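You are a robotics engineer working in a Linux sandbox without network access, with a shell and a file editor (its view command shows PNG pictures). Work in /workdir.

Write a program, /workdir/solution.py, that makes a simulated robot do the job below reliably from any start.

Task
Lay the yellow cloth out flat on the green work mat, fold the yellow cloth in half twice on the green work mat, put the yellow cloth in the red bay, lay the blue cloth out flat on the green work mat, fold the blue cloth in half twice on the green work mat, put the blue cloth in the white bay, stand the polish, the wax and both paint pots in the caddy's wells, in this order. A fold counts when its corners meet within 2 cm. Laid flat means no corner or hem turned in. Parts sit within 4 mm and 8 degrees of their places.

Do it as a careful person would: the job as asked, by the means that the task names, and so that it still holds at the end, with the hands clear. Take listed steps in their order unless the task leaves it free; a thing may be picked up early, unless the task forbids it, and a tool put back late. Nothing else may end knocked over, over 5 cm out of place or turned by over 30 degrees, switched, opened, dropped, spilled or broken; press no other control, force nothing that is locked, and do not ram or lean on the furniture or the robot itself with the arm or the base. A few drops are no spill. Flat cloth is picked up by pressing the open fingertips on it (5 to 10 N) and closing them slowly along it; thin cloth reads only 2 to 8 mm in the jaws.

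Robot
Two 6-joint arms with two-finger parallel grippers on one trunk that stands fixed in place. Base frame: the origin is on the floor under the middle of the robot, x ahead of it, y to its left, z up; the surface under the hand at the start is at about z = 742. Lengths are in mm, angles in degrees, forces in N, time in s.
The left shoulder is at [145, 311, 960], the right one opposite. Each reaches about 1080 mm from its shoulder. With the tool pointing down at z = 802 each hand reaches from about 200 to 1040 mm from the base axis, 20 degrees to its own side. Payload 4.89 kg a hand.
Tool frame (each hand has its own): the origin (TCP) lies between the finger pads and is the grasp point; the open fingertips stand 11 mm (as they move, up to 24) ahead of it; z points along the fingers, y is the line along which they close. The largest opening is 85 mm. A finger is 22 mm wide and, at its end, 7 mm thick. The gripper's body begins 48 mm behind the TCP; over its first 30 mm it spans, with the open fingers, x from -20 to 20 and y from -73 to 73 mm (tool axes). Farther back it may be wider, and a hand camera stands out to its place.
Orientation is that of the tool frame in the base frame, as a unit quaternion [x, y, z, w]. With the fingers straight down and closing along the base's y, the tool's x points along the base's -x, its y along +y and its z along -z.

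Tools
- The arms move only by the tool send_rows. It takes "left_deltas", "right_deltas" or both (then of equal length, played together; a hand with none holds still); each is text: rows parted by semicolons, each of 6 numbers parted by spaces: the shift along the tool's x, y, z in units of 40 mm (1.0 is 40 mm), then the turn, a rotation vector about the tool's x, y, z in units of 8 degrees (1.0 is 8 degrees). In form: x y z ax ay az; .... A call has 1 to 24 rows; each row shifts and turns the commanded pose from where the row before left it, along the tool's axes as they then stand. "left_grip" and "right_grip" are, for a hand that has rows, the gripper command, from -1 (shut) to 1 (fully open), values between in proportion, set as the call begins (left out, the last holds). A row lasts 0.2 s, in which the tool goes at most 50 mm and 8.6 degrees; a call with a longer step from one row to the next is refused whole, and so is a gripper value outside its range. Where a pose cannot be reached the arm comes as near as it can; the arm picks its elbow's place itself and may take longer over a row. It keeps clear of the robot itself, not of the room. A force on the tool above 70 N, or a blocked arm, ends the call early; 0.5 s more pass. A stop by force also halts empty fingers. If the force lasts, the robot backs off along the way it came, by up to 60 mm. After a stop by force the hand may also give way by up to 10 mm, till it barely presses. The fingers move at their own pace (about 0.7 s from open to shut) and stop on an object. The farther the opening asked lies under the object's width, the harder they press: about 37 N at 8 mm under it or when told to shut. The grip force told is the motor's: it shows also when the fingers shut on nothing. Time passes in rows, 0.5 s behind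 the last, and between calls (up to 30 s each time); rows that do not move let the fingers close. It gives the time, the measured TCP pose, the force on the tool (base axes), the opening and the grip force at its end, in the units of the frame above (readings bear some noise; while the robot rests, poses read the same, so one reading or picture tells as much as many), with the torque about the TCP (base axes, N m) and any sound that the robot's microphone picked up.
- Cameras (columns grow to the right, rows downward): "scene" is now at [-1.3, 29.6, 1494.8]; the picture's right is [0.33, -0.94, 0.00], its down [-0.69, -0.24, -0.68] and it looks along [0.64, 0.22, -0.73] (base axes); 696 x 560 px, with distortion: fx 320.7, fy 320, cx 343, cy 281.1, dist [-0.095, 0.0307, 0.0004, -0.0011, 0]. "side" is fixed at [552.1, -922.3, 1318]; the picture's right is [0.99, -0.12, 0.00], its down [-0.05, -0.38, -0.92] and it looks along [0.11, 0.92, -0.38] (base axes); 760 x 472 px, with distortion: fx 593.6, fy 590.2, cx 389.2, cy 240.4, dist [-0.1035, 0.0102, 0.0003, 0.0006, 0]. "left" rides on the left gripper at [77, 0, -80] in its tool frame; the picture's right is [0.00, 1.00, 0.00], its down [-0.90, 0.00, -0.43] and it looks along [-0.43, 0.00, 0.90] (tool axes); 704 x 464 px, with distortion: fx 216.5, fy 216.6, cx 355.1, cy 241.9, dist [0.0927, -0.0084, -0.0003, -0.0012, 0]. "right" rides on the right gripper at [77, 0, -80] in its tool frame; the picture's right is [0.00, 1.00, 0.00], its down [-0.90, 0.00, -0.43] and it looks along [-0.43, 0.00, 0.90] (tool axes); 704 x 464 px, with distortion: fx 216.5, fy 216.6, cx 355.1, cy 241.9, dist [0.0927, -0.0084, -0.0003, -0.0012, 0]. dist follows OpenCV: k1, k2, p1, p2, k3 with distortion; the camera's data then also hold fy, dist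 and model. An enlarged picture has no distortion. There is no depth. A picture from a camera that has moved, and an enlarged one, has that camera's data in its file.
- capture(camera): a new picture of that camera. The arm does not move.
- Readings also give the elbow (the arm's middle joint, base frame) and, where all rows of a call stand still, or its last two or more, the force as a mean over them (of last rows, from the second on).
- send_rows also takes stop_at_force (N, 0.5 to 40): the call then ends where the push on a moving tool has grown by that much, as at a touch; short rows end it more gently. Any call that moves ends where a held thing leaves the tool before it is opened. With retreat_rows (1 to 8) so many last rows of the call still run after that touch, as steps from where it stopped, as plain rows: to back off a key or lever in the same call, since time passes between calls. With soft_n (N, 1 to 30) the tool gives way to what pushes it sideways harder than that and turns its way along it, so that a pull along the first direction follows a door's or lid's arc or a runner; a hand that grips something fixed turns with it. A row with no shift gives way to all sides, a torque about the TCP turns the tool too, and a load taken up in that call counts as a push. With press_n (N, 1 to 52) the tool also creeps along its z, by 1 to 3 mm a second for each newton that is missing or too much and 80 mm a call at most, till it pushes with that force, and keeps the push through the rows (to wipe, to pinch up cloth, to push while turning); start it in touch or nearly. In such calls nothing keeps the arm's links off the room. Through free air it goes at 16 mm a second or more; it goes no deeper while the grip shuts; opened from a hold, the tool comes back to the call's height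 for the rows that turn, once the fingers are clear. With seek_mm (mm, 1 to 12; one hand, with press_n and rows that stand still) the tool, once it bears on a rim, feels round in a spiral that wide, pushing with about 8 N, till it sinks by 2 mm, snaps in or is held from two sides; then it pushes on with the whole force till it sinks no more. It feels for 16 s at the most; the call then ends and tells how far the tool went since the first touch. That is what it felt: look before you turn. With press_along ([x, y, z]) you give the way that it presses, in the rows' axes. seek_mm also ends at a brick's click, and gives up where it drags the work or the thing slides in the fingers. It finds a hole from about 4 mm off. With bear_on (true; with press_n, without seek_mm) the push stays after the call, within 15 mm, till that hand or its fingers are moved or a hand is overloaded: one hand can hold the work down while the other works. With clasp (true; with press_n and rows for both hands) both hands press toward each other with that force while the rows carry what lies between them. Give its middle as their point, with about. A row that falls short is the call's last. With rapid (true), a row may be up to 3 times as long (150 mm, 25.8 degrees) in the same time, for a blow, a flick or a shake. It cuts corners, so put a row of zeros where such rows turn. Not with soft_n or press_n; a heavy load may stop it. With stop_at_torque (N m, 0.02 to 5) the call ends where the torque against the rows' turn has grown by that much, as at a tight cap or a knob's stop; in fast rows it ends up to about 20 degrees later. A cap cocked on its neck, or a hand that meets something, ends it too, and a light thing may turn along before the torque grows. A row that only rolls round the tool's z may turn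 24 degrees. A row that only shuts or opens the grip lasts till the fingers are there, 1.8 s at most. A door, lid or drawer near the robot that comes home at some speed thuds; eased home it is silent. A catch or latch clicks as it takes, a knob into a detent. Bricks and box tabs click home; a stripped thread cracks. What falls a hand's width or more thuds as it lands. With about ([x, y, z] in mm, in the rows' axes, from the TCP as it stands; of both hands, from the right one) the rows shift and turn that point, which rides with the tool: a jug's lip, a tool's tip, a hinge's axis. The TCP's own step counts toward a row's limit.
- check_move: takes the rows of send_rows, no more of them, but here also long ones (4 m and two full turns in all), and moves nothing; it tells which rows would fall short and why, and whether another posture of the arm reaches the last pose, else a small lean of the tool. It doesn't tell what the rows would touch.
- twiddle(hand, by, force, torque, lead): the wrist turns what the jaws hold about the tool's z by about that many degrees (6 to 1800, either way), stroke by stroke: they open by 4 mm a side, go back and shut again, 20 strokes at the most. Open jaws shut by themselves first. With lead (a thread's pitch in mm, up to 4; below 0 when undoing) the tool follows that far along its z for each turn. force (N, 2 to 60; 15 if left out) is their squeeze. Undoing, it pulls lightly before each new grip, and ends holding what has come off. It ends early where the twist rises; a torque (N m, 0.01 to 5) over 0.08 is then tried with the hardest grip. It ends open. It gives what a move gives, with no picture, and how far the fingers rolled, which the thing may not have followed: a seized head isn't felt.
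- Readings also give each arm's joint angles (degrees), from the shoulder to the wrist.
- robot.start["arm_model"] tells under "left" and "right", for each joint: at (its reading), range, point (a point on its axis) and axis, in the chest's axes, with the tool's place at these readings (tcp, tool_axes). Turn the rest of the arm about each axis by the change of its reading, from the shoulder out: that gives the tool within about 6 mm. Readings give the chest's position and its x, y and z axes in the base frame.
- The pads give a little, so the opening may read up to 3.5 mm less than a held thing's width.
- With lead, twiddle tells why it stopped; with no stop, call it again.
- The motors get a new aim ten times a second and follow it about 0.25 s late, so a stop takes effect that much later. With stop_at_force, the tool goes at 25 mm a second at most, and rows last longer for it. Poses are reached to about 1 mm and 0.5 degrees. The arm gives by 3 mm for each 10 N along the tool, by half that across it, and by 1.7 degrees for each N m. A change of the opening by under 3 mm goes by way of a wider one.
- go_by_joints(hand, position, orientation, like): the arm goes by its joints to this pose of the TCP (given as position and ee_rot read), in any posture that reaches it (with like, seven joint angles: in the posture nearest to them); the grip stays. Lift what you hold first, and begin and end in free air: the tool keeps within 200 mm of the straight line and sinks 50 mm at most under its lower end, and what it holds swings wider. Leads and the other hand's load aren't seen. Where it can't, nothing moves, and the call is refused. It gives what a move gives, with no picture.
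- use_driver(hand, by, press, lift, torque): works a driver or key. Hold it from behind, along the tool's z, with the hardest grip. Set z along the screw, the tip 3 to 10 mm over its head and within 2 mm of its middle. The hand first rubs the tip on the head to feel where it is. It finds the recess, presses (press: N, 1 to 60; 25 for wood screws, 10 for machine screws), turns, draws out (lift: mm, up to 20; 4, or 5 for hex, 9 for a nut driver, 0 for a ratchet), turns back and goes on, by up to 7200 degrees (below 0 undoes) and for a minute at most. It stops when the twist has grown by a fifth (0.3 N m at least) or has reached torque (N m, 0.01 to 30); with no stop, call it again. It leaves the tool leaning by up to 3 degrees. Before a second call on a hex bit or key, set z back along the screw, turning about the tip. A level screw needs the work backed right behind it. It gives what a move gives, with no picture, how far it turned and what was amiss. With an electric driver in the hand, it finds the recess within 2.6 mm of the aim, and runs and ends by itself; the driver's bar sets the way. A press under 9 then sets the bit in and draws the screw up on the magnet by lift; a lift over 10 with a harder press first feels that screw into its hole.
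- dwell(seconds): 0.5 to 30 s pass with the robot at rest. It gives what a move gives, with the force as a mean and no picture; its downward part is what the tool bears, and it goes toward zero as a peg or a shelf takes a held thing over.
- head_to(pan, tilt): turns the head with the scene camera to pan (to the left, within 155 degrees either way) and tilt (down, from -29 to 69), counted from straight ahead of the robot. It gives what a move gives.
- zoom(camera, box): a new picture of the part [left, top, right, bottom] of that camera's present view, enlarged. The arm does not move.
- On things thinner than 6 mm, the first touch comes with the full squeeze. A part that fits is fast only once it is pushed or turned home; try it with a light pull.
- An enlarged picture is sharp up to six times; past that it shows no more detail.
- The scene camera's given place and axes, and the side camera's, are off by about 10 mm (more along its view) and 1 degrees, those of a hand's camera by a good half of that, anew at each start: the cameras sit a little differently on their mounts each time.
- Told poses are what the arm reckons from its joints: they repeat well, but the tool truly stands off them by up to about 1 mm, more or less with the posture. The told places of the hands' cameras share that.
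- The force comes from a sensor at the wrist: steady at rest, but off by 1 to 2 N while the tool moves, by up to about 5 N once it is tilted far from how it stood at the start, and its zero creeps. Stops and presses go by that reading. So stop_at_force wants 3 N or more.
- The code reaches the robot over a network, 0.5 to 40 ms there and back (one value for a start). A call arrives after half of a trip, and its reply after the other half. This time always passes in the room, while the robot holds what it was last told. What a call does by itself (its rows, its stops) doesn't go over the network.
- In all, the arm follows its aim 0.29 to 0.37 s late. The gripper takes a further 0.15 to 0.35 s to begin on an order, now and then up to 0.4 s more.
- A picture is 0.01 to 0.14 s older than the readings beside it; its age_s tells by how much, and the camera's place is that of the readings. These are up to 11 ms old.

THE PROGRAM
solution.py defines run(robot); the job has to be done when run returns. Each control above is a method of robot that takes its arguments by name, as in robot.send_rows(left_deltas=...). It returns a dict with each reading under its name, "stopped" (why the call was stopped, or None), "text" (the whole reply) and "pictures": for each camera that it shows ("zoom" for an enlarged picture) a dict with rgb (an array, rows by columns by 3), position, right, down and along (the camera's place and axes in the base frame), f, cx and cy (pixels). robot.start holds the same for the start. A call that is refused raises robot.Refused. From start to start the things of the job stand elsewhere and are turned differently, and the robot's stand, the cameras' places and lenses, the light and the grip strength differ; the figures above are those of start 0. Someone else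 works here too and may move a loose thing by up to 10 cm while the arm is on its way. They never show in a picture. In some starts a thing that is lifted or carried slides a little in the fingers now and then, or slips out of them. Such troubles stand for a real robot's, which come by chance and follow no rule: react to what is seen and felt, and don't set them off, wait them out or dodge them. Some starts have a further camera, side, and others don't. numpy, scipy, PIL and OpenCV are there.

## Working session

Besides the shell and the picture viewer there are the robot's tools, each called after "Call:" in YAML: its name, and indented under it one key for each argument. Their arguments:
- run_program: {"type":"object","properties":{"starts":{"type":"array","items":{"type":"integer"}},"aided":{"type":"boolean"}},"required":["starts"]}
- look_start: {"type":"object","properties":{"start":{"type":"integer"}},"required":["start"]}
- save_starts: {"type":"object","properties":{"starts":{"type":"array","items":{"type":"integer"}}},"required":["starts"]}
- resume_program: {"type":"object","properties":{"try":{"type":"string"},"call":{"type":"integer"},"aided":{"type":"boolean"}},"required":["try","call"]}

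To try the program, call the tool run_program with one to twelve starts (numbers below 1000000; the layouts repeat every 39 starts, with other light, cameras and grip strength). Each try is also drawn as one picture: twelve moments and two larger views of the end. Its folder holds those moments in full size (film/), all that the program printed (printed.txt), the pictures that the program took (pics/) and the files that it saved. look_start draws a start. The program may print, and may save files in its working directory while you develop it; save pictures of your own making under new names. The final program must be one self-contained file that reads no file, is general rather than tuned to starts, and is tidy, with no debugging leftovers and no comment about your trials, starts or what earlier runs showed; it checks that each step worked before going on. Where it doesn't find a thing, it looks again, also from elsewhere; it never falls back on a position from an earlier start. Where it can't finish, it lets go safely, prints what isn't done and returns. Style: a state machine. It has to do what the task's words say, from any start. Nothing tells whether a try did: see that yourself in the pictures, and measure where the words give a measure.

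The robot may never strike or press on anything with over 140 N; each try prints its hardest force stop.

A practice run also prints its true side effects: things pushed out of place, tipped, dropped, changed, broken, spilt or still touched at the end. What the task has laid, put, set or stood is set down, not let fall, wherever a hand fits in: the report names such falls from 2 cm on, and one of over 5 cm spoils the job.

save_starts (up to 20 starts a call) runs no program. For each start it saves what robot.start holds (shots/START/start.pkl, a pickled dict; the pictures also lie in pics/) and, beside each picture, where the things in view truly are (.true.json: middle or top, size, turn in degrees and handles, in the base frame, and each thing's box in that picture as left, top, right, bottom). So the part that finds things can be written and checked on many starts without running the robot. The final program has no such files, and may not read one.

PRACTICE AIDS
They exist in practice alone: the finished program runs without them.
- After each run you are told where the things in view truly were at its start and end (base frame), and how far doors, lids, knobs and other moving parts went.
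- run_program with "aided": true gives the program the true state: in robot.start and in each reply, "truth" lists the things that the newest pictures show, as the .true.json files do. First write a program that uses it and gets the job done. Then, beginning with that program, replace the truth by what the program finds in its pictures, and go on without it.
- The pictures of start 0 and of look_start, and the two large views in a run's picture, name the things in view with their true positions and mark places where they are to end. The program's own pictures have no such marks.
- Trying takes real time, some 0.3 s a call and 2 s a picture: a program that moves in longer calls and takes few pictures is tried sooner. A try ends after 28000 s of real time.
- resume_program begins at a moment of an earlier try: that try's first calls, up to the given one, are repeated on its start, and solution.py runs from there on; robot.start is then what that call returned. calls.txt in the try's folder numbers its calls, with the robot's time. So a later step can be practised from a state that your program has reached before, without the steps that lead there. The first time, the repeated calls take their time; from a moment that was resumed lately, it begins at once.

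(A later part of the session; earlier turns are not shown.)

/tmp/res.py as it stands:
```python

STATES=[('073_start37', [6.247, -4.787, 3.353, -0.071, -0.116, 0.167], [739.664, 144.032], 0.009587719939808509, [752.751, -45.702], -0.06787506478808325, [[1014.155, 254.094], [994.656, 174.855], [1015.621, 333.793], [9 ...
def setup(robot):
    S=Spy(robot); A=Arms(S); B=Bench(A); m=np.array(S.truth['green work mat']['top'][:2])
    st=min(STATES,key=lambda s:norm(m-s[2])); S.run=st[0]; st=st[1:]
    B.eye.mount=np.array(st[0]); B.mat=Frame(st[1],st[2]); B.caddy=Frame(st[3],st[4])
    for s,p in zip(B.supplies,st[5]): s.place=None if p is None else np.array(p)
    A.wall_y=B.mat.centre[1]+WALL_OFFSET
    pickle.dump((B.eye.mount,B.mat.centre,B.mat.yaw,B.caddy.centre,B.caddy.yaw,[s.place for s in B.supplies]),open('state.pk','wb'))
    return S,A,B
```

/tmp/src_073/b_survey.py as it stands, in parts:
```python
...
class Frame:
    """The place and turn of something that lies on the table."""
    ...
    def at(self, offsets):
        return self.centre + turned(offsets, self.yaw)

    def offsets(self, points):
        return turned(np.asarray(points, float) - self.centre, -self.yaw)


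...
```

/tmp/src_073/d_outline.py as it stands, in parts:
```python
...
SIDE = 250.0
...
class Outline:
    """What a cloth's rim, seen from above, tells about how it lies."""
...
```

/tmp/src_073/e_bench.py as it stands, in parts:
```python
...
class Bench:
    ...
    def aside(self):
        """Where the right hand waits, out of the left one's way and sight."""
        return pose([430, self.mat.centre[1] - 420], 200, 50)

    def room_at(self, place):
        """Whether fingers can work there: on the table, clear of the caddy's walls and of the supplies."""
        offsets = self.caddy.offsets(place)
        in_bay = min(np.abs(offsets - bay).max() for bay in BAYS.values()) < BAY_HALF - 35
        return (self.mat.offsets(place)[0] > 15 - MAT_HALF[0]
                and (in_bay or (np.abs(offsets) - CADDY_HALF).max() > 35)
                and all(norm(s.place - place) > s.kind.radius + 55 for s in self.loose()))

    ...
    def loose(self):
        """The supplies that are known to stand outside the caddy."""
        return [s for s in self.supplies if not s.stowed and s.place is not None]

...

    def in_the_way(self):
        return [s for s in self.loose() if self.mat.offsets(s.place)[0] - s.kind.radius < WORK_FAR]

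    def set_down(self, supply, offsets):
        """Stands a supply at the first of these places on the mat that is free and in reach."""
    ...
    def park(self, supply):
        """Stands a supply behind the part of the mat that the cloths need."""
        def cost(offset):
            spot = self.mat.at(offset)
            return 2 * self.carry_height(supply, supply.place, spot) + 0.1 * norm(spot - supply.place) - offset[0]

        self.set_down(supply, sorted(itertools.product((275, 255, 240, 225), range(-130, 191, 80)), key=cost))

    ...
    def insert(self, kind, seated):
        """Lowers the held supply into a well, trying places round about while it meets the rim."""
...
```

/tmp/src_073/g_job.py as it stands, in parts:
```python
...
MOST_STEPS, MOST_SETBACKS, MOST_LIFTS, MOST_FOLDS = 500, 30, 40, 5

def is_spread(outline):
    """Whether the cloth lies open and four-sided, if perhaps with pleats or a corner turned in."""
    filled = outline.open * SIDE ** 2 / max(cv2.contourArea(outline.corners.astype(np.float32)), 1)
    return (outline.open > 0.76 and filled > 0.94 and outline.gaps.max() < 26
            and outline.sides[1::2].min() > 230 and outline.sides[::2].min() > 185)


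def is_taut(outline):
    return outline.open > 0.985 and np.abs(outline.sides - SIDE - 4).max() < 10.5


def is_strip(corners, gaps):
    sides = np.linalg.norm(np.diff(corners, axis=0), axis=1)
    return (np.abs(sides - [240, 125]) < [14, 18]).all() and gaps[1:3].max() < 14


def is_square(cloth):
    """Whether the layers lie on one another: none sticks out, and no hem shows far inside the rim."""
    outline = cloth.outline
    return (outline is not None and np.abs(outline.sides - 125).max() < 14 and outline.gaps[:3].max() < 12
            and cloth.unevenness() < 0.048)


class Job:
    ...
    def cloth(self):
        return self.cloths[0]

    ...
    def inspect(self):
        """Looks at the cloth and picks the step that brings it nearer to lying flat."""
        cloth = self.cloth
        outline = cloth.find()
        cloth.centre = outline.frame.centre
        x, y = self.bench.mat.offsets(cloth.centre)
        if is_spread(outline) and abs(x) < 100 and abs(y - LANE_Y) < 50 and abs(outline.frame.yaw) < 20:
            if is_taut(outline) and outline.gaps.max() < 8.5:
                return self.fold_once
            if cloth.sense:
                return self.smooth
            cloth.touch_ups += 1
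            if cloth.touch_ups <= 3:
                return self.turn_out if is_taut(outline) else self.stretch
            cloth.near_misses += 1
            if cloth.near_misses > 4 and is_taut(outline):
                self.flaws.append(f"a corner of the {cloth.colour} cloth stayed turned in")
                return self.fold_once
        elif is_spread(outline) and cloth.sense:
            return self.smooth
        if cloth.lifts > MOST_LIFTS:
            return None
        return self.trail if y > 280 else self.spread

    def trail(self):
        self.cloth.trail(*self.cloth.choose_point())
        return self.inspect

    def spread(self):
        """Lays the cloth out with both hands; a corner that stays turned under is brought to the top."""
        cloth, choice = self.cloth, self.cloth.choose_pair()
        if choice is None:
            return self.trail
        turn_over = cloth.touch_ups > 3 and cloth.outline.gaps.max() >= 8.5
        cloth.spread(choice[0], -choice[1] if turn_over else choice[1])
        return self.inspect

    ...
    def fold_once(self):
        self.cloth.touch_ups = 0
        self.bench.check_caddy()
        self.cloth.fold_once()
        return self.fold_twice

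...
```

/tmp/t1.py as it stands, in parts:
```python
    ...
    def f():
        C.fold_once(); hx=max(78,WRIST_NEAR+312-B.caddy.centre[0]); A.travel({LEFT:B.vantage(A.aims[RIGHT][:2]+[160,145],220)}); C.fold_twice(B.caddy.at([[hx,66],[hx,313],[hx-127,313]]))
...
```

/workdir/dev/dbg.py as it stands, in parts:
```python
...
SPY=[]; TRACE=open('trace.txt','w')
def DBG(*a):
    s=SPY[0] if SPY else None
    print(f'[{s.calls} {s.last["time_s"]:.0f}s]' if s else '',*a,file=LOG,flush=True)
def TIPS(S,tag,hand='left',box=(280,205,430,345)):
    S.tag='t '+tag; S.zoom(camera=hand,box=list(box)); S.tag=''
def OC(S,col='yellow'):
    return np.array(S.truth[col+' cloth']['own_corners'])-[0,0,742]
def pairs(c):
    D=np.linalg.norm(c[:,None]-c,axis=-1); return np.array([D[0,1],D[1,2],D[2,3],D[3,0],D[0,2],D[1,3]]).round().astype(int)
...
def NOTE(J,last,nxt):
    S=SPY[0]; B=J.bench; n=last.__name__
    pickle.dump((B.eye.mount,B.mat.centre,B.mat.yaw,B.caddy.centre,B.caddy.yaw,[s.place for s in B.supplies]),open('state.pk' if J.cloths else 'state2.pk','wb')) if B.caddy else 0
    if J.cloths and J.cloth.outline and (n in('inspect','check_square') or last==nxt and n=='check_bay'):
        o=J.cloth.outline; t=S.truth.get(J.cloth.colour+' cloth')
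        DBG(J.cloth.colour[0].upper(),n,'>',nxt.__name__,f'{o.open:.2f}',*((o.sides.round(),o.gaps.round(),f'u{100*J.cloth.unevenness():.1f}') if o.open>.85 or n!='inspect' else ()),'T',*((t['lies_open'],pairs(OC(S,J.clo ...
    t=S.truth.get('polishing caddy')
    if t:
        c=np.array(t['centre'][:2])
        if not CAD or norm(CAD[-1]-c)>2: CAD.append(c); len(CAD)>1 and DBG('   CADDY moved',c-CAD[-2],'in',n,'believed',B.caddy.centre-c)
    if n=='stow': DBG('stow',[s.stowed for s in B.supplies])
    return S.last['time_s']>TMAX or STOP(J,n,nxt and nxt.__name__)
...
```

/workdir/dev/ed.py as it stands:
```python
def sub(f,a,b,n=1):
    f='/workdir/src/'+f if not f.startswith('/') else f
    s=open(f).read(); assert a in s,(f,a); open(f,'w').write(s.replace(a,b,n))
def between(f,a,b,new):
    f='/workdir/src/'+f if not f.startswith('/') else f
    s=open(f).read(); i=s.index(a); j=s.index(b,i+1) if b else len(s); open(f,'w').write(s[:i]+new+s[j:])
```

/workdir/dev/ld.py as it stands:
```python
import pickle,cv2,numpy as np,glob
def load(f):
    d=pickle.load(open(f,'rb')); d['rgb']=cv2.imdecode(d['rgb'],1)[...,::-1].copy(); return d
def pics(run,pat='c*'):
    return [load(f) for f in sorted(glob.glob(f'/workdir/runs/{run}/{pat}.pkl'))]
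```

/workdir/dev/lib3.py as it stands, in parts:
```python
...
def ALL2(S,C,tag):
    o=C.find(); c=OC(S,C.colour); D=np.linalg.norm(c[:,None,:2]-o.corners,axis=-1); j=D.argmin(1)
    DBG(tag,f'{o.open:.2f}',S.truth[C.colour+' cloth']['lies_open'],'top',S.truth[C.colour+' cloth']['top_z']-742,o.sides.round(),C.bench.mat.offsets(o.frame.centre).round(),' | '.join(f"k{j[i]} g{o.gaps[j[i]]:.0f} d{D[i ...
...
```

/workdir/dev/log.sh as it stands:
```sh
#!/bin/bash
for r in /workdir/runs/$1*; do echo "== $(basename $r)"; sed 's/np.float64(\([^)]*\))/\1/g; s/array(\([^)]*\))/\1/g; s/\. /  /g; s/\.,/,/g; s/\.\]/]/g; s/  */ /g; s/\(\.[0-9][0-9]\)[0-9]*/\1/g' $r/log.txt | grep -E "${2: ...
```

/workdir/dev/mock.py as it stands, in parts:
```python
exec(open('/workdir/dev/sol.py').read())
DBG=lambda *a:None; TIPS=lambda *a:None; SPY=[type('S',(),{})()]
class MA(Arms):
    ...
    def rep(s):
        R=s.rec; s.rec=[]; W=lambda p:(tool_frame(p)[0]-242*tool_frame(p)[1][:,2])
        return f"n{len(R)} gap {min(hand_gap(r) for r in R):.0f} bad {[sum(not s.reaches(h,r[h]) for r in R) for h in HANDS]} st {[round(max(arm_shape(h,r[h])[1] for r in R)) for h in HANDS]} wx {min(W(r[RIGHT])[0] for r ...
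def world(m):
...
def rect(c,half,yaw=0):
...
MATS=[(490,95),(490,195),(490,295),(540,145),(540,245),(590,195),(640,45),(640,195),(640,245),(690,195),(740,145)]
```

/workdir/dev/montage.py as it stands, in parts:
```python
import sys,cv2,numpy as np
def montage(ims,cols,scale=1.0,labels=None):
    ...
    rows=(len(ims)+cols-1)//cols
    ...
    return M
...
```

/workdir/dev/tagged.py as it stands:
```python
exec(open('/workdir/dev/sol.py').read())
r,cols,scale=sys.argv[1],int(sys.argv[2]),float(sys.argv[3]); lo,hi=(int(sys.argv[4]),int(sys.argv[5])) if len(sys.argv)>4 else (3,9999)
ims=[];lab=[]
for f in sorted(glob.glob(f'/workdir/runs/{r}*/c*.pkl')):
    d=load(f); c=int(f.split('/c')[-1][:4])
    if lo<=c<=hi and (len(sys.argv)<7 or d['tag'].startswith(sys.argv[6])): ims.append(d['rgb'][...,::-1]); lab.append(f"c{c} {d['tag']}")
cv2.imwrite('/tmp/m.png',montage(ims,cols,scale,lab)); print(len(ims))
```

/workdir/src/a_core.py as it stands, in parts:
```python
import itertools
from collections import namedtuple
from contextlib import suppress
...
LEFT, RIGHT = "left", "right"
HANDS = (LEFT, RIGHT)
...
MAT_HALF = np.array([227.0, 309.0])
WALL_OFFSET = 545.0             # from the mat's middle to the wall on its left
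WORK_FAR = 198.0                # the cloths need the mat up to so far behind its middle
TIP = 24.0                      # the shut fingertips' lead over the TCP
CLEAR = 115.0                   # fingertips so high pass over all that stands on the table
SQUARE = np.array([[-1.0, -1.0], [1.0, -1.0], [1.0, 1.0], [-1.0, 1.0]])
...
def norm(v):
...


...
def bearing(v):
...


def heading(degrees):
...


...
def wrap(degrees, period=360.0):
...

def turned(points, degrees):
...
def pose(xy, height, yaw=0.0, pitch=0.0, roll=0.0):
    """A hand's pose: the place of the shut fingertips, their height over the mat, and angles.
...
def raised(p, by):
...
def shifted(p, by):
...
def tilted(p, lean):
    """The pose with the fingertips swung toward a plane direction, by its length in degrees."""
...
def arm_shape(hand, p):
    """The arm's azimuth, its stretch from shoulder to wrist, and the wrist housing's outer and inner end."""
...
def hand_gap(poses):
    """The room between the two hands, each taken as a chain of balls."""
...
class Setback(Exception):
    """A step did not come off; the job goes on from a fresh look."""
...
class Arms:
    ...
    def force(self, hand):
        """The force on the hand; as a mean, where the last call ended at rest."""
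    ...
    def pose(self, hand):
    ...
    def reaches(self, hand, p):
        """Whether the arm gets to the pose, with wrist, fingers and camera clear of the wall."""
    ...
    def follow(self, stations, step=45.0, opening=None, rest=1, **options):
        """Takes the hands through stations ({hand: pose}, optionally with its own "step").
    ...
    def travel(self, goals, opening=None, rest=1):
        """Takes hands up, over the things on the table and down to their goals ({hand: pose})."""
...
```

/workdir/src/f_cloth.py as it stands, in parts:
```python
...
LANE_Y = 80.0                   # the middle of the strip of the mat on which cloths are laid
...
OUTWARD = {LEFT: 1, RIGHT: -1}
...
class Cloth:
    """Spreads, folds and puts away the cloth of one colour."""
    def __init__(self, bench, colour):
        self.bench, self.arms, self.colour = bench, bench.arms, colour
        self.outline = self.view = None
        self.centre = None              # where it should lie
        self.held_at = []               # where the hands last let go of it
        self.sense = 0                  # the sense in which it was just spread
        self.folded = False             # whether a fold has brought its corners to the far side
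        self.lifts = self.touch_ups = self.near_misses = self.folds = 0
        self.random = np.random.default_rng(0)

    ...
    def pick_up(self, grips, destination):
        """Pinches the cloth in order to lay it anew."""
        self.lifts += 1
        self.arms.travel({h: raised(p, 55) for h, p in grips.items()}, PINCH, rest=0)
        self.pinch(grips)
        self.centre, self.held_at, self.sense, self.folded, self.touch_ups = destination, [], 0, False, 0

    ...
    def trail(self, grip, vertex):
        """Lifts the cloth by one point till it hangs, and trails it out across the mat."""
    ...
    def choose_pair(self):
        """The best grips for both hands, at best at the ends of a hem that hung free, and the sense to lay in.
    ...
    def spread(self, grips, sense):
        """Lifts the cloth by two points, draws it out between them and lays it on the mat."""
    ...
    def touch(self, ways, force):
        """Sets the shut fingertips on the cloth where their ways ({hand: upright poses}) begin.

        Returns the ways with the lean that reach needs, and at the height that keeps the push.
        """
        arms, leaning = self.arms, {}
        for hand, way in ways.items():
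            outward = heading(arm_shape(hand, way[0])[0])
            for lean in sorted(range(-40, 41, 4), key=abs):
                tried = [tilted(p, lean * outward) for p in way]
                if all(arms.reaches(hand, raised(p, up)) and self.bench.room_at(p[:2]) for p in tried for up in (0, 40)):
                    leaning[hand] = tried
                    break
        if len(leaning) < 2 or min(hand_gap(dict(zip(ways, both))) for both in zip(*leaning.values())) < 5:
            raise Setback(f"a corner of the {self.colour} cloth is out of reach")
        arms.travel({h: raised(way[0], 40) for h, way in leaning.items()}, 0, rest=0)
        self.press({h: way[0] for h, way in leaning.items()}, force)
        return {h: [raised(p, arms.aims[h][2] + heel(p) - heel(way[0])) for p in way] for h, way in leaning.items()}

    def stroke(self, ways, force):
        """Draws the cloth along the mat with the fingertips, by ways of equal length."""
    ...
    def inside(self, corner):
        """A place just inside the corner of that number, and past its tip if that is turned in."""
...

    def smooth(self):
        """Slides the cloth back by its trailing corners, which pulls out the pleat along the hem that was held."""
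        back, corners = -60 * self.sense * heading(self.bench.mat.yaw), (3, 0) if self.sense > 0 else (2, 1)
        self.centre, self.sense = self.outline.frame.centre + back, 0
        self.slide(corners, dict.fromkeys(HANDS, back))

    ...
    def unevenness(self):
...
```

```bash
cd /workdir; cat > /tmp/p.py <<'E'
import sys; sys.path.insert(0,'/workdir/dev')
from ed import *
between('f_cloth.py','    def stroke(self, ways','    def inside(self','''    def stroke(self, ways):
        """Draws the cloth along the mat with the fingertips, by ways of equal length."""
        ways = self.touch(ways, 3.5)
        stations = [dict(zip(ways, both), step=7) for both in zip(*ways.values())]
        self.arms.follow(stations + [{h: raised(way[-1], 30) for h, way in ways.items()}], step=15, rest=0)

    def slide(self, corners, shifts):
        """Slides two corners (the left hand's and the right hand's) by shifts ({hand: shift})."""
        starts = {h: pose(self.inside(corner), 0, -90 * OUTWARD[h]) for h, corner in zip(HANDS, corners)}
        self.stroke({h: [p, shifted(p, shifts[h])] for h, p in starts.items()})

    def glide(self, goal):
        """Slides the flat cloth as a whole toward a frame, by a quarter turn at most."""
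        start = self.outline.frame
        half = np.clip(goal.yaw - start.yaw, -90, 90) / 2
        way = np.linspace([*start.centre, -half], [*goal.centre, half], int(abs(half) / 7) + 2)
        self.centre = goal.centre
        self.stroke({h: [pose([x, y] + side * 95 * heading(70 + turn), 0, turn - 60 * side) for x, y, turn in way]
                     for h, side in OUTWARD.items()})

    def home(self):
        """Where the cloth should lie to be folded."""
        mat = self.bench.mat
        return Frame(mat.at([np.clip(560 - mat.centre[0], -50, 40), LANE_Y]), mat.yaw)

    def brink(self):
        """Where the cloth should lie for its turned-in corner to jut out over the mat's left edge."""
        mat, gaps = self.bench.mat, self.outline.gaps
        x = min(mat.offsets(self.home().centre)[0], 15)
        y = MAT_HALF[1] - SIDE / 2 ** 0.5 + 2 * max(gaps.max(), 16) + 20
        return Frame(mat.at([x, y]), mat.yaw + wrap(90 - bearing(SQUARE[gaps.argmax()])))

    def turn_out(self):
        """Draws the corner that juts out back onto the mat, under a fingertip that hovers just above the cloth.

        The mat's edge catches a tip that is turned under, and the finger one that is turned over.
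        """
        arms, mat = self.arms, self.bench.mat
        x, y = mat.offsets(self.outline.corners[self.outline.gaps.argmax()])
        back = turned([0, MAT_HALF[1] - 36 - y], mat.yaw)
        pull = pose(mat.at([x, y - 290]), 0, 60)
        ways = self.touch({LEFT: [pose(mat.at([x, MAT_HALF[1] - 17]), 0, mat.yaw)],
                           RIGHT: [pull, shifted(pull, back)]}, 2.5)
        hover = np.r_[ways[LEFT][0][:2], arms.pose(LEFT)[2] + 1.0, ways[LEFT][0][3:]]
        start, end = (raised(p, -2) for p in ways[RIGHT])
        self.centre = self.outline.frame.centre + back
        for s in np.linspace(0, 1, 8) if SLOW else ():  # DBG
            arms.follow([{LEFT: hover, RIGHT: start + s * (end - start)}], step=4); TIPS(SPY[0], 'pull'); DBG('   pull', round(s * norm(back)), arms.pose(LEFT)[2], arms.force(LEFT), arms.force(RIGHT), max((list(np.r_[mat.offsets(c[:2])[::-1], c[2]].round()) for c in OC(SPY[0], self.colour))))  # DBG
            if s == 1: start = end  # DBG
        arms.follow([{LEFT: hover, RIGHT: start}, {RIGHT: end, "step": 4},
                     {LEFT: raised(hover, 30), RIGHT: raised(end, 30)}], step=15, rest=0)

''')
between('f_cloth.py','''    def turn_out(self):
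        """Strokes''','    def midline','')
E
python3 /tmp/p.py; echo "SLOW=False" >> dev/dbg.py; cat > dev/e45.py <<'E'
SLOW=True
def run(robot):
    S,A,B=setup(robot); C=Cloth(B,'yellow'); C.centre=np.array(S.truth['yellow cloth']['centre'][:2]); K=B.caddy
    o=ALL2(S,C,'start')
    for i in range(3):
        g=C.brink(); DBG('off',g.offsets(o.frame.centre),o.frame.yaw-g.yaw)
        if norm(g.offsets(o.frame.centre))<14 and abs(o.frame.yaw-g.yaw)<15: break
        C.glide(g); o=ALL2(S,C,'glided')
    C.turn_out(); o=ALL2(S,C,'scraped')
    C.glide(C.home()); o=ALL2(S,C,'home'); DBG(o.frame.yaw)
E
dev/mk.sh /tmp/res.py dev/lib3.py dev/e45.py
```

```text
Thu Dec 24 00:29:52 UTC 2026
```

Call:
resume_program:
  try: "073_start12"
  call: 143
  aided: true

```text
start 12: the program crashed; ended at 324 s after 40 calls; force stops 0; side effects: none; picture: runs/079_start12/film.png
truly, at the start (base frame, mm): yellow cloth middle [425.0, 711.0, 754.0], its own corners [[379.0, 789.0, 741.0], [395.0, 702.0, 741.0], [444.0, 616.0, 741.0], [548.0, 722.0, 744.0]], 32% lying open; green work mat top [490.0, 295.0, 742.0], turned -90.0 degrees; red bay top [389.0, 103.0, 746.0], turned -90.0 degrees; blue cloth middle [694.0, 679.0, 755.0], its own corners [[597.0, 716.0, 749.0], [680.0, 655.0, 741.0], [820.0, 611.0, 741.0], [679.0, 782.0, 745.0]], 38% lying open; white bay top [617.0, 103.0, 746.0], turned -90.0 degrees; polish bottle middle [427.0, 443.0, 786.0], turned 62.0 degrees; wax tin middle [425.0, 355.0, 760.0], turned 136.0 degrees; paint pot middle [649.0, 417.0, 762.0], turned -49.0 degrees; paint pot middle [522.0, 295.0, 762.0], turned -166.0 degrees; polishing caddy middle [503.0, 103.0, 752.0], turned -90.0 degrees; instruction sheet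 middle [385.0, -150.0, 750.0], its own corners [[273.0, -87.0, 750.0], [288.0, -235.0, 750.0], [497.0, -213.0, 750.0], [482.0, -66.0, 750.0]], 100% lying open
truly, at the end (base frame, mm): yellow cloth middle [505.0, 389.0, 743.0], its own corners [[681.0, 383.0, 748.0], [507.0, 568.0, 743.0], [328.0, 397.0, 743.0], [500.0, 208.0, 743.0]], 98% lying open; green work mat top [490.0, 295.0, 742.0], turned -90.0 degrees; red bay top [389.0, 103.0, 746.0], turned -90.0 degrees; blue cloth middle [694.0, 679.0, 755.0], its own corners [[597.0, 716.0, 749.0], [680.0, 655.0, 741.0], [820.0, 611.0, 741.0], [679.0, 782.0, 745.0]], 38% lying open; white bay top [617.0, 103.0, 746.0], turned -90.0 degrees; polish bottle middle [765.0, 485.0, 784.0], turned 63.0 degrees; wax tin middle [765.0, 244.0, 758.0], turned 135.0 degrees; paint pot middle [766.0, 404.0, 760.0], turned -49.0 degrees; paint pot middle [766.0, 325.0, 760.0], turned -166.0 degrees; instruction sheet middle [385.0, -150.0, 750.0], its own corners [[273.0, -87.0, 750.0], [288.0, -235.0, 750.0], [497.0, -213.0, 750.0], [482.0, -66.0, 750.0]], 100% lying open; parts scale tare button middle [579.0, -305.0, 769.0], slid to -0.0 (shut 0.0, open 2.0); polishing caddy middle [503.0, 103.0, 752.0], turned -90.0 degrees; parts scale middle [665.0, -250.0, 759.0], turned -90.0 degrees; art brush middle [650.0, -392.0, 755.0], turned -1.0 degrees; art brush middle [665.0, -420.0, 755.0], turned 2.0 degrees
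truly, parts that move: parts scale tare button slides from 0 (shut) to 2 (open) mm: -0 at the start, -0 to -0 on the way, -0 at the end
Traceback (most recent call last):
  File "solution.py", line 1711, in run
    C.glide(C.home()); o=ALL2(S,C,'home'); DBG(o.frame.yaw)
    ~~~~~~~^^^^^^^^^^
  File "solution.py", line 1208, in glide
    self.stroke({h: [pose([x, y] + side * 95 * heading(70 + turn), 0, turn - 60 * side) for x, y, turn in way]
    ~~~~~~~~~~~^^^^^^^^^^^^^^^^^^^^^^^^^^^^^^^^^^^^^^^^^^^^^^^^^^^^^^^^^^^^^^^^^^^^^^^^^^^^^^^^^^^^^^^^^^^^^^^
  File "solution.py", line 1193, in stroke
    ways = self.touch(ways, 3.5)
  File "solution.py", line 1186, in touch
    raise Setback(f"a corner of the {self.colour} cloth is out of reach")
<run_path>.Setback: a corner of the yellow cloth is out of reach
```

```bash
cd /workdir; dev/log.sh 079; python3 dev/tagged.py 079 6 0.45 3 999
```

```text
== 079_start12
[3 271s] start 1.03 0.97 top 7.0 [252 258 254 258] [42 79] k1 g0 d3 z5 | k2 g16 d30 z1 | k3 g0 d1 z1 | k0 g5 d4 z1
[3 271s] off [-55.4 -93.8] -50.91
[15 296s] glided 1.02 0.97 top 8.0 [247 258 253 256] [ 16 182] k1 g1 d2 z4 | k2 g16 d27 z-1 | k3 g1 d2 z1 | k0 g5 d6 z1
[15 296s] off [-1.6 -2.8] -1.06
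[23 308s] pull 0 2.70 [ 0.1 1 -0.1] [-0.4 -1.1 6.7] [338.0, 11.0, -1.0]
[25 310s] pull 13 2.60 [-0.1 0.4 0.1] [0.3 2.2 5.6] [329.0, 10.0, -1.0]
[27 312s] pull 26 2.60 [-0.7 0.7 -0.3] [0.2 2 5.5] [316.0, 11.0, -1.0]
[29 313s] pull 39 2.70 [-0.1 0.1 -0.3] [-1.1 1.8 6.4] [311.0, 11.0, -1.0]
[31 315s] pull 52 2.70 [ 0.5 0.5 -0.3] [-0.5 2 6.4] [312.0, 16.0, 0.0]
[33 317s] pull 65 2.60 [ 0.3 0.5 -0.1] [0 2.2 6.7] [301.0, 17.0, 1.0]
[35 318s] pull 78 2.60 [-0.4 1.2 0.2] [-0.2 2 6.4] [287.0, 17.0, 1.0]
[37 320s] pull 91 2.60 [-0.8 0.8 -0.4] [-0.3 2.4 6.2] [274.0, 17.0, 1.0]
[40 324s] scraped 1.03 0.98 top 6.0 [254 258 251 260] [16 94] k1 g1 d4 z6 | k2 g6 d5 z1 | k3 g0 d2 z1 | k0 g5 d6 z1
11
```

View /tmp/m.png

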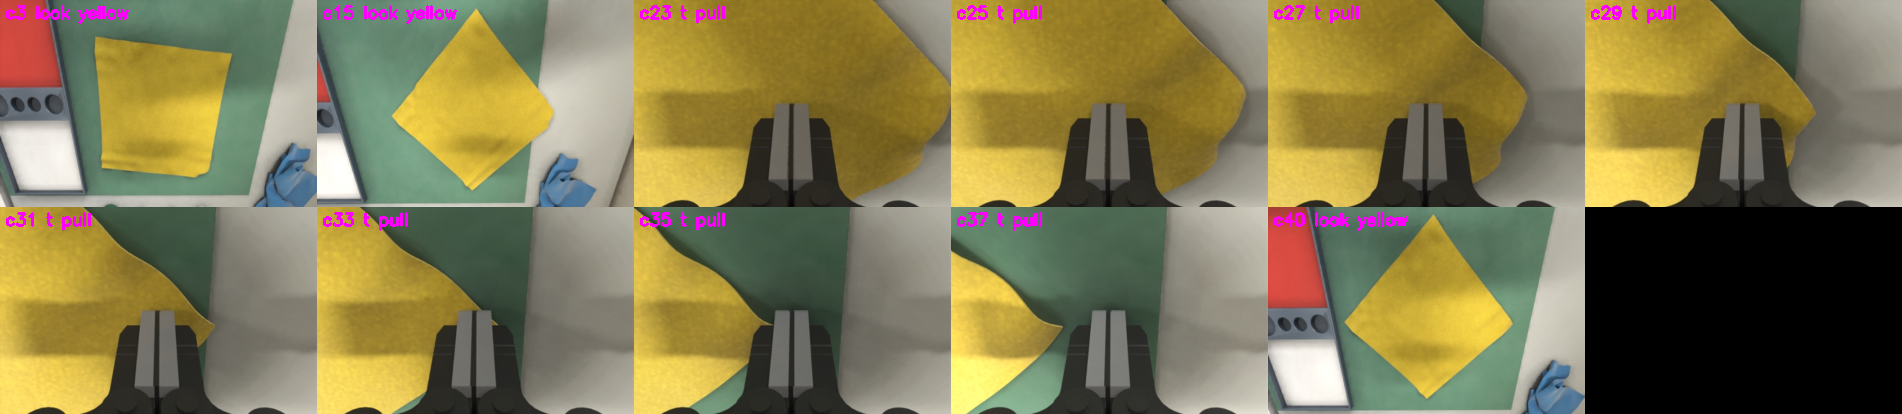

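```bash
cd /workdir; cat dev/mock.py; cat > /tmp/t2.py <<'E'
exec(open('/workdir/dev/sol.py').read())
class A(Arms):
    def __init__(s): s.wall_y=1e9
a=A()
def lean(h,way):
    out=heading(arm_shape(h,way[0])[0])
    for l in sorted(range(-40,41,4),key=abs):
        t=[tilted(p,l*out) for p in way]
        if all(a.reaches(h,raised(p,u)) for p in t for u in (0,40)): return l,t
    return None,None
for m in [(490,95),(490,295),(540,145),(590,195),(640,45),(640,245),(690,195),(740,145)]:
    m=np.array(m,float); a.wall_y=m[1]+545; hx=np.clip(560-m[0],-50,40); H=m+[hx,80]; Bk=m+[min(hx,15),185]
    for base,r in ((70,95),(90,95),(90,105)):
        out=[]
        for s,g,t in [(H,Bk,45),(H,Bk,-45),(H,Bk,90),(H,Bk,-90),(Bk,Bk,45),(Bk,Bk,-45),(H,H,45),(H,H,-45)]:
            way=np.linspace([*s,-t/2],[*g,t/2],int(abs(t/2)/7)+2)
            W={h:lean(h,[pose([x,y]+side*r*heading(base+u),0,u-60*side) for x,y,u in way]) for h,side in OUTWARD.items()}
            out.append((W[LEFT][0],W[RIGHT][0],None if W[RIGHT][1] is None or W[LEFT][1] is None else round(min(hand_gap(dict(zip(HANDS,b))) for b in zip(W[LEFT][1],W[RIGHT][1])))))
        print(m,base,r,str(out).replace(' ',''))
E
python3 /tmp/t2.py
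```

```text
exec(open('/workdir/dev/sol.py').read())
DBG=lambda *a:None; TIPS=lambda *a:None; SPY=[type('S',(),{})()]
class MA(Arms):
    def __init__(s,m): s.wall_y=m[1]+545; s.aims={LEFT:pose([m[0],m[1]+100],300),RIGHT:pose([430,m[1]-420],200,50)}; s.rec=[]
    def width(s,h): return 2.0
    def force(s,h): return np.array([0,0,np.clip(6*(2.5-s.aims[h][2]),0,6)])
    def pose(s,h): return s.aims[h].copy()
    def _send(s,tracks,opening,options):
        for i in range(1,len(next(iter(tracks.values())))):
            s.aims.update({h:t[i] for h,t in tracks.items()}); s.rec.append(dict(s.aims))
    def rep(s):
        R=s.rec; s.rec=[]; W=lambda p:(tool_frame(p)[0]-242*tool_frame(p)[1][:,2])
        return f"n{len(R)} gap {min(hand_gap(r) for r in R):.0f} bad {[sum(not s.reaches(h,r[h]) for r in R) for h in HANDS]} st {[round(max(arm_shape(h,r[h])[1] for r in R)) for h in HANDS]} wx {min(W(r[RIGHT])[0] for r in R):.0f}"
def world(m):
    A=MA(m); B=Bench.__new__(Bench); B.arms=A; B.mat=Frame(m); B.caddy=Frame(np.add(m,CADDY_OFFSET)); B.supplies=[]; return A,B
def rect(c,half,yaw=0):
    k=Frame(c,yaw).at(SQUARE*half); return Outline(np.vstack([np.linspace(a,b,int(norm(b-a)),endpoint=False) for a,b in zip(k,np.roll(k,-1,0))]))
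MATS=[(490,95),(490,195),(490,295),(540,145),(540,245),(590,195),(640,45),(640,195),(640,245),(690,195),(740,145)]
[490.  95.] 70 95 [(0,0,30),(0,0,11),(0,0,-2),(0,0,-17),(0,0,11),(0,0,11),(0,0,30),(0,0,30)]
[490.  95.] 90 95 [(0,0,60),(0,0,40),(0,0,27),(0,0,7),(0,0,40),(0,0,40),(0,0,60),(0,0,60)]
[490.  95.] 90 105 [(0,0,78),(0,0,56),(0,0,43),(0,0,24),(0,0,56),(0,0,56),(0,0,78),(0,0,78)]
[490. 295.] 70 95 [(0,4,13),(0,4,-2),(0,8,10),(0,8,5),(0,4,-1),(0,4,-2),(0,0,-5),(0,0,-5)]
[490. 295.] 90 95 [(0,8,49),(0,0,2),(0,16,64),(0,4,-4),(0,8,32),(0,8,31),(0,0,23),(0,0,23)]
[490. 295.] 90 105 [(0,8,67),(0,0,19),(0,16,82),(0,0,-3),(0,8,50),(0,8,49),(0,0,39),(0,0,39)]
[540. 145.] 70 95 [(0,0,21),(0,0,3),(0,0,-9),(0,0,-22),(0,0,3),(0,0,3),(0,0,21),(0,0,21)]
[540. 145.] 90 95 [(0,0,53),(0,0,33),(0,0,18),(0,0,0),(0,0,33),(0,0,33),(0,0,53),(0,0,53)]
[540. 145.] 90 105 [(0,0,68),(0,0,48),(0,0,34),(0,0,17),(0,0,48),(0,0,48),(0,0,68),(0,0,68)]
[590. 195.] 70 95 [(0,0,13),(0,0,-4),(0,0,-16),(0,0,-26),(0,0,-4),(0,0,-4),(0,0,13),(0,0,13)]
[590. 195.] 90 95 [(0,0,43),(0,0,24),(0,4,26),(0,0,-7),(0,0,24),(0,0,24),(0,0,43),(0,0,43)]
[590. 195.] 90 105 [(0,0,59),(0,0,40),(0,4,43),(0,0,11),(0,0,40),(0,0,40),(0,0,59),(0,0,59)]
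[640.  45.] 70 95 [(0,0,38),(0,0,21),(0,0,4),(0,0,-10),(0,0,21),(0,0,21),(0,0,38),(0,0,38)]
[640.  45.] 90 95 [(0,0,60),(0,0,52),(0,0,34),(0,0,17),(0,0,52),(0,0,52),(0,0,60),(0,0,60)]
[640.  45.] 90 105 [(0,0,80),(0,0,68),(0,0,50),(0,0,33),(0,0,68),(0,0,68),(0,0,80),(0,0,80)]
[640. 245.] 70 95 [(0,4,22),(0,0,-9),(0,12,35),(0,4,-10),(0,4,8),(0,4,8),(0,0,5),(0,0,5)]
[640. 245.] 90 95 [(0,12,72),(0,0,17),(0,20,69),(0,0,-12),(0,12,58),(0,12,57),(0,0,35),(0,0,35)]
[640. 245.] 90 105 [(0,8,76),(0,0,34),(0,20,89),(0,0,6),(0,8,62),(0,8,60),(0,0,51),(0,0,51)]
[690. 195.] 70 95 [(0,4,29),(0,0,-1),(0,8,22),(0,0,-24),(0,4,16),(0,4,15),(0,0,14),(0,0,14)]
[690. 195.] 90 95 [(0,8,66),(0,0,28),(0,16,66),(0,0,-4),(0,8,52),(0,8,51),(0,0,45),(0,0,45)]
[690. 195.] 90 105 [(0,8,83),(0,0,44),(0,16,86),(0,0,13),(0,8,70),(0,8,68),(0,0,61),(0,0,61)]
[740. 145.] 70 95 [(0,4,36),(0,0,7),(0,8,27),(0,0,-20),(0,4,23),(0,4,22),(0,0,22),(0,0,22)]
[740. 145.] 90 95 [(0,8,69),(0,0,38),(0,16,63),(0,0,4),(0,8,59),(0,8,58),(0,0,54),(0,0,54)]
[740. 145.] 90 105 [(0,8,89),(0,0,54),(0,16,82),(0,0,21),(0,8,77),(0,8,75),(0,0,70),(0,0,70)]
```

```bash
cd /workdir; cat > /tmp/p.py <<'E'
import sys; sys.path.insert(0,'/workdir/dev')
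from ed import *
between('f_cloth.py','        arms, leaning = self.arms, {}','        arms.travel({h: raised(way[0], 40)','''        def leanings(hand):
            outward = heading(arm_shape(hand, ways[hand][0])[0])
            for lean in sorted(range(-40, 41, 4), key=abs):
                way = [tilted(p, lean * outward) for p in ways[hand]]
                if all(arms.reaches(hand, raised(p, up)) and self.bench.room_at(p[:2]) for p in way for up in (0, 40)):
                    yield way

        arms = self.arms
        leaning = next(({LEFT: left, RIGHT: right} for left in leanings(LEFT) for right in leanings(RIGHT)
                        if min(hand_gap(dict(zip(HANDS, both))) for both in zip(left, right)) > 12), None)
        if leaning is None:
            raise Setback(f"the {self.colour} cloth is out of reach")
''')
sub('f_cloth.py','side * 95 * heading(70 + turn)','side * 102 * heading(85 + turn)')
sub('f_cloth.py','''        self.lifts = self.touch_ups = self.near_misses = self.folds = 0
''','''        self.touch_ups = Counter()      # what was tried since it was last laid
        self.lifts = self.near_misses = self.folds = 0
''')
sub('f_cloth.py',"destination, [], 0, False, 0","destination, [], 0, False, Counter()")
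sub('a_core.py','from collections import namedtuple','from collections import Counter, namedtuple')
sub('a_core.py','WORK_FAR = 198.0                # the cloths need the mat up to so far behind its middle\n','')
sub('e_bench.py','''    def in_the_way(self):
        return [s for s in self.loose() if self.mat.offsets(s.place)[0] - s.kind.radius < WORK_FAR]
''','''    def needed_depth(self):
        """How far behind its middle the cloths need the mat."""
        return max(198.0, 717 - self.mat.centre[0])

    def in_the_way(self):
        return [s for s in self.loose() if self.mat.offsets(s.place)[0] - s.kind.radius < self.needed_depth()]
''')
sub('e_bench.py','''        self.set_down(supply, sorted(itertools.product((275, 255, 240, 225), range(-130, 191, 80)), key=cost))''',
'''        depths = [x for x in (275, 255, 240, 225) if x - supply.kind.radius > self.needed_depth() + 4]
        self.set_down(supply, sorted(itertools.product(depths, range(-130, 191, 80)), key=cost))''')
between('g_job.py','def is_spread','def is_square','''def is_spread(outline):
    """Whether the cloth lies open and four-sided, if perhaps with pleats or a corner turned in."""
    filled = outline.open * SIDE ** 2 / max(cv2.contourArea(outline.corners.astype(np.float32)), 1)
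    shorter, longer = sorted((outline.sides[::2].min(), outline.sides[1::2].min()))
    return outline.open > 0.76 and filled > 0.94 and outline.gaps.max() < 33 and shorter > 185 and longer > 222


def is_taut(outline):
    return outline.open > 0.985 and np.abs(outline.sides - SIDE - 4).max() < 11.5


def lies_at(outline, frame, tolerances):
    """Whether the cloth is within so many mm along and across the table, and degrees, of a frame."""
    return (np.abs([*(outline.frame.centre - frame.centre), outline.frame.yaw - frame.yaw]) < tolerances).all()


def is_strip(corners, gaps):
    sides = np.linalg.norm(np.diff(corners, axis=0), axis=1)
    return (np.abs(sides - [246, 125]) < 18).all() and gaps[1:3].max() < 14


''')
sub('g_job.py','outline.gaps[:3].max() < 12','outline.gaps[:3].max() < 14')
between('g_job.py','        if is_spread(outline) and abs(x) < 100','    def trail(self)','''        step = self.touch_up(outline) if is_spread(outline) and abs(x) < 130 and -20 < y < 250 else None
        if step is not None:
            cloth.touch_ups[step] += 1
            return step
        if cloth.lifts > MOST_LIFTS:
            return None
        return self.trail if y > 280 else self.spread

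    def touch_up(self, outline):
        """The next step for a cloth that lies open, unless it has to be laid anew."""
        cloth, tried = self.cloth, self.cloth.touch_ups
        turned_in = outline.gaps.max() > (10.5 if tried[self.turn_out] else 8.5)
        wrinkled = not is_taut(outline) or outline.open < 1.008 and tried[self.stretch] < 2
        if cloth.sense and wrinkled:
            return self.smooth
        if turned_in and outline.open > 0.97 and tried[self.turn_out] < 3 and tried[self.to_brink] < 6:
            return self.turn_out if lies_at(outline, cloth.brink(), [30, 14, 15]) else self.to_brink
        if not lies_at(outline, cloth.home(), [75, 40, 15]):
            return self.to_home if tried[self.to_home] < 3 else None
        if wrinkled and tried[self.stretch] < 3:
            return self.stretch
        cloth.near_misses += wrinkled or turned_in
        if (wrinkled or turned_in) and (cloth.near_misses < 5 or outline.open < 0.95) or tried[self.fold_once] > 1:
            return None
        if wrinkled or turned_in:
            self.flaws.append(f"the {cloth.colour} cloth did not come to lie quite flat")
        return self.fold_once

''')
between('g_job.py','    def spread(self):','    def smooth(self)','''    def spread(self):
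        choice = self.cloth.choose_pair()
        if choice is None:
            return self.trail
        self.cloth.spread(*choice)
        return self.inspect

''')
sub('g_job.py','''    def turn_out(self):''','''    def to_brink(self):
        self.cloth.glide(self.cloth.brink())
        return self.inspect

    def to_home(self):
        self.cloth.glide(self.cloth.home())
        return self.inspect

    def turn_out(self):''')
sub('g_job.py','''        self.cloth.touch_ups = 0
''','')
sub('f_cloth.py','''        self.centre = goal.centre
''','''        self.centre, self.sense = goal.centre, 0
''')
between('/workdir/dev/dbg.py',"        DBG(J.cloth.colour[0].upper()","    t=S.truth.get('polishing","""        c=OC(S,J.cloth.colour) if t else None; big=o.open>.85 or n!='inspect'
        DBG(J.cloth.colour[0].upper(),n,'>',nxt.__name__,f'{o.open:.2f}',*((o.sides.round(),o.gaps.round(),f'u{100*J.cloth.unevenness():.1f}') if big else ()),'T',*((t['lies_open'],'' if not big else np.linalg.norm(c[:,None,:2]-o.corners,axis=-1).min(0).round() if n=='inspect' else pairs(c).max()) if t else ()))
""")
sub('/workdir/dev/dbg.py',"if J.cloths and J.cloth.outline and (","if nxt and J.cloths and J.cloth.outline and (")
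E
python3 /tmp/p.py; cat /tmp/t1.py | head -30; cat > /tmp/t3.py <<'E'
exec(open('/workdir/dev/mock.py').read()); SLOW=False
for m in MATS:
    A,B=world(m); C=Cloth(B,'yellow'); out=[]
    def tr(n,f):
        try: f(); r=A.rep().split(' st ')[0]; out.append(n+' '+r.split(' ',1)[1].replace('bad [0, 0]',''))
        except Setback as e: out.append(n+' FAIL'); A.rec=[]
        A.aims={LEFT:pose([m[0],m[1]+100],300),RIGHT:B.aside()}
    for i in range(4):
        C.outline=rect(C.home().centre,127); C.outline.gaps[i]=16; tr(f'b{i}',lambda:C.glide(C.brink()))
    g=C.brink(); C.outline=rect(g.centre,127,44); C.outline.gaps[2]=16; tr('to',C.turn_out)
    C.outline=rect(C.home().centre,127,44); tr('h+',lambda:C.glide(C.home())); C.outline=rect(C.home().centre,127,-44); tr('h-',lambda:C.glide(C.home()))
    for d in (-1,1):
        k=Frame(C.home().centre).at(SQUARE*125+[[0,-5*d],[0,5*d],[0,5*d],[0,-5*d]]); C.outline=Outline(np.vstack([np.linspace(a,b,int(norm(b-a)),endpoint=False) for a,b in zip(k,np.roll(k,-1,0))])); tr('st',C.stretch)
    C.overweight=lambda h:0; C.outline=rect(C.home().centre,127); tr('f1',C.fold_once)
    C.outline=rect(B.caddy.at([max(78,624-B.caddy.centre[0])-63,250]),64); tr('pa',C.put_away)
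    print(m,' | '.join(out).replace('gap ',''))
E
python3 /tmp/t3.py
```

```text
exec(open('/workdir/dev/mock.py').read())
print('deadlock',hand_gap({LEFT:pose([725,375],11,-157),RIGHT:pose([529,336],11,16)}))
Cloth.overweight=lambda s,h:0
for m in MATS:
    A,B=world(m); C=Cloth(B,'yellow'); out=[]
    def T(n,f):
        A.aims={LEFT:pose([m[0],m[1]+100],300),RIGHT:B.aside()}; A.rec=[]
        try:
            f(); r=A.rep()
            if '[0, 0]' not in r or int(r.split()[2])<25: out.append(f'{n}: {r}')
        except Setback as e: out.append(f'{n}: SET')
    for x in (-60,50):
      C.outline=rect(B.mat.at([x,80]),np.array([127,127]))
      for i in range(4):
        C.outline.gaps=np.eye(4)[i]*12; T(f'{x} hook{i}',C.turn_out)
      C.outline.gaps*=0
      for i in (0,1):
        C.outline.corners[i]+=[1-2*i,2+4*i]; T(f'{x} str{i}',C.stretch)
    for s in (1,-1):
        far=min(np.clip(790-m[0],140,205),200); near=max(WRIST_NEAR+45-m[0],-230)
        C.outline=rect(B.mat.at([near+205 if s>0 else far-205,80]),np.array([112,127])); C.sense=s; T(f'smooth{s}',C.smooth)
    C.outline=rect(B.mat.at([0,80]),np.array([127,127]))
    def f():
        C.fold_once(); hx=max(78,WRIST_NEAR+312-B.caddy.centre[0]); A.travel({LEFT:B.vantage(A.aims[RIGHT][:2]+[160,145],220)}); C.fold_twice(B.caddy.at([[hx,66],[hx,313],[hx-127,313]]))
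    T('fold',f)
    print(m,*out,sep='\n    ')
(490, 95) b0 13  | b1 30  | b2 65  | b3 44  | to 88  | h+ 66  | h- 66  | st 118  | st 168  | f1 56  | pa 147 
(490, 195) b0 16  | b1 14  | b2 46  | b3 24  | to 77  | h+ 46  | h- 46  | st 104  | st 169  | f1 56  | pa 147 
(490, 295) b0 25  | b1 72  | b2 57  | b3 23  | to 58  | h+ 27  | h- 27  | st 92  | st 168  | f1 56  | pa 147 
(540, 145) b0 23  | b1 22  | b2 56  | b3 36  | to 88  | h+ 56  | h- 56  | st 111  | st 169  | f1 56  | pa 132 
(540, 245) b0 12  | b1 61  | b2 51  | b3 20  | to 72  | h+ 38  | h- 38  | st 98  | st 169  | f1 56  | pa 132 
(590, 195) b0 17  | b1 32  | b2 46  | b3 28  | to 82  | h+ 47  | h- 47  | st 104  | st 167  | f1 56  | pa 132 
(640, 45) b0 21  | b1 37  | b2 73  | b3 55  | to 88  | h+ 73  | h- 73  | st 125  | st 158  | f1 56  | pa 132 
(640, 195) b0 18  | b1 50  | b2 47  | b3 30  | to 84  | h+ 48  | h- 48  | st 105  | st 164  | f1 56  | pa 132 
(640, 245) b0 13  | b1 79  | b2 66  | b3 22  | to 82  | h+ 39  | h- 39  | st 99  | st 164  | f1 56  | pa 132 
(690, 195) b0 19  | b1 83  | b2 73  | b3 32  | to 87  | h+ 49  | h- 49  | st 106  | st 160  | f1 56  | pa 132 
(740, 145) b0 25  | b1 80  | b2 67  | b3 41  | to 88  | h+ 57  | h- 57  | st 112  | st 157  | f1 56  | pa 132 
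```

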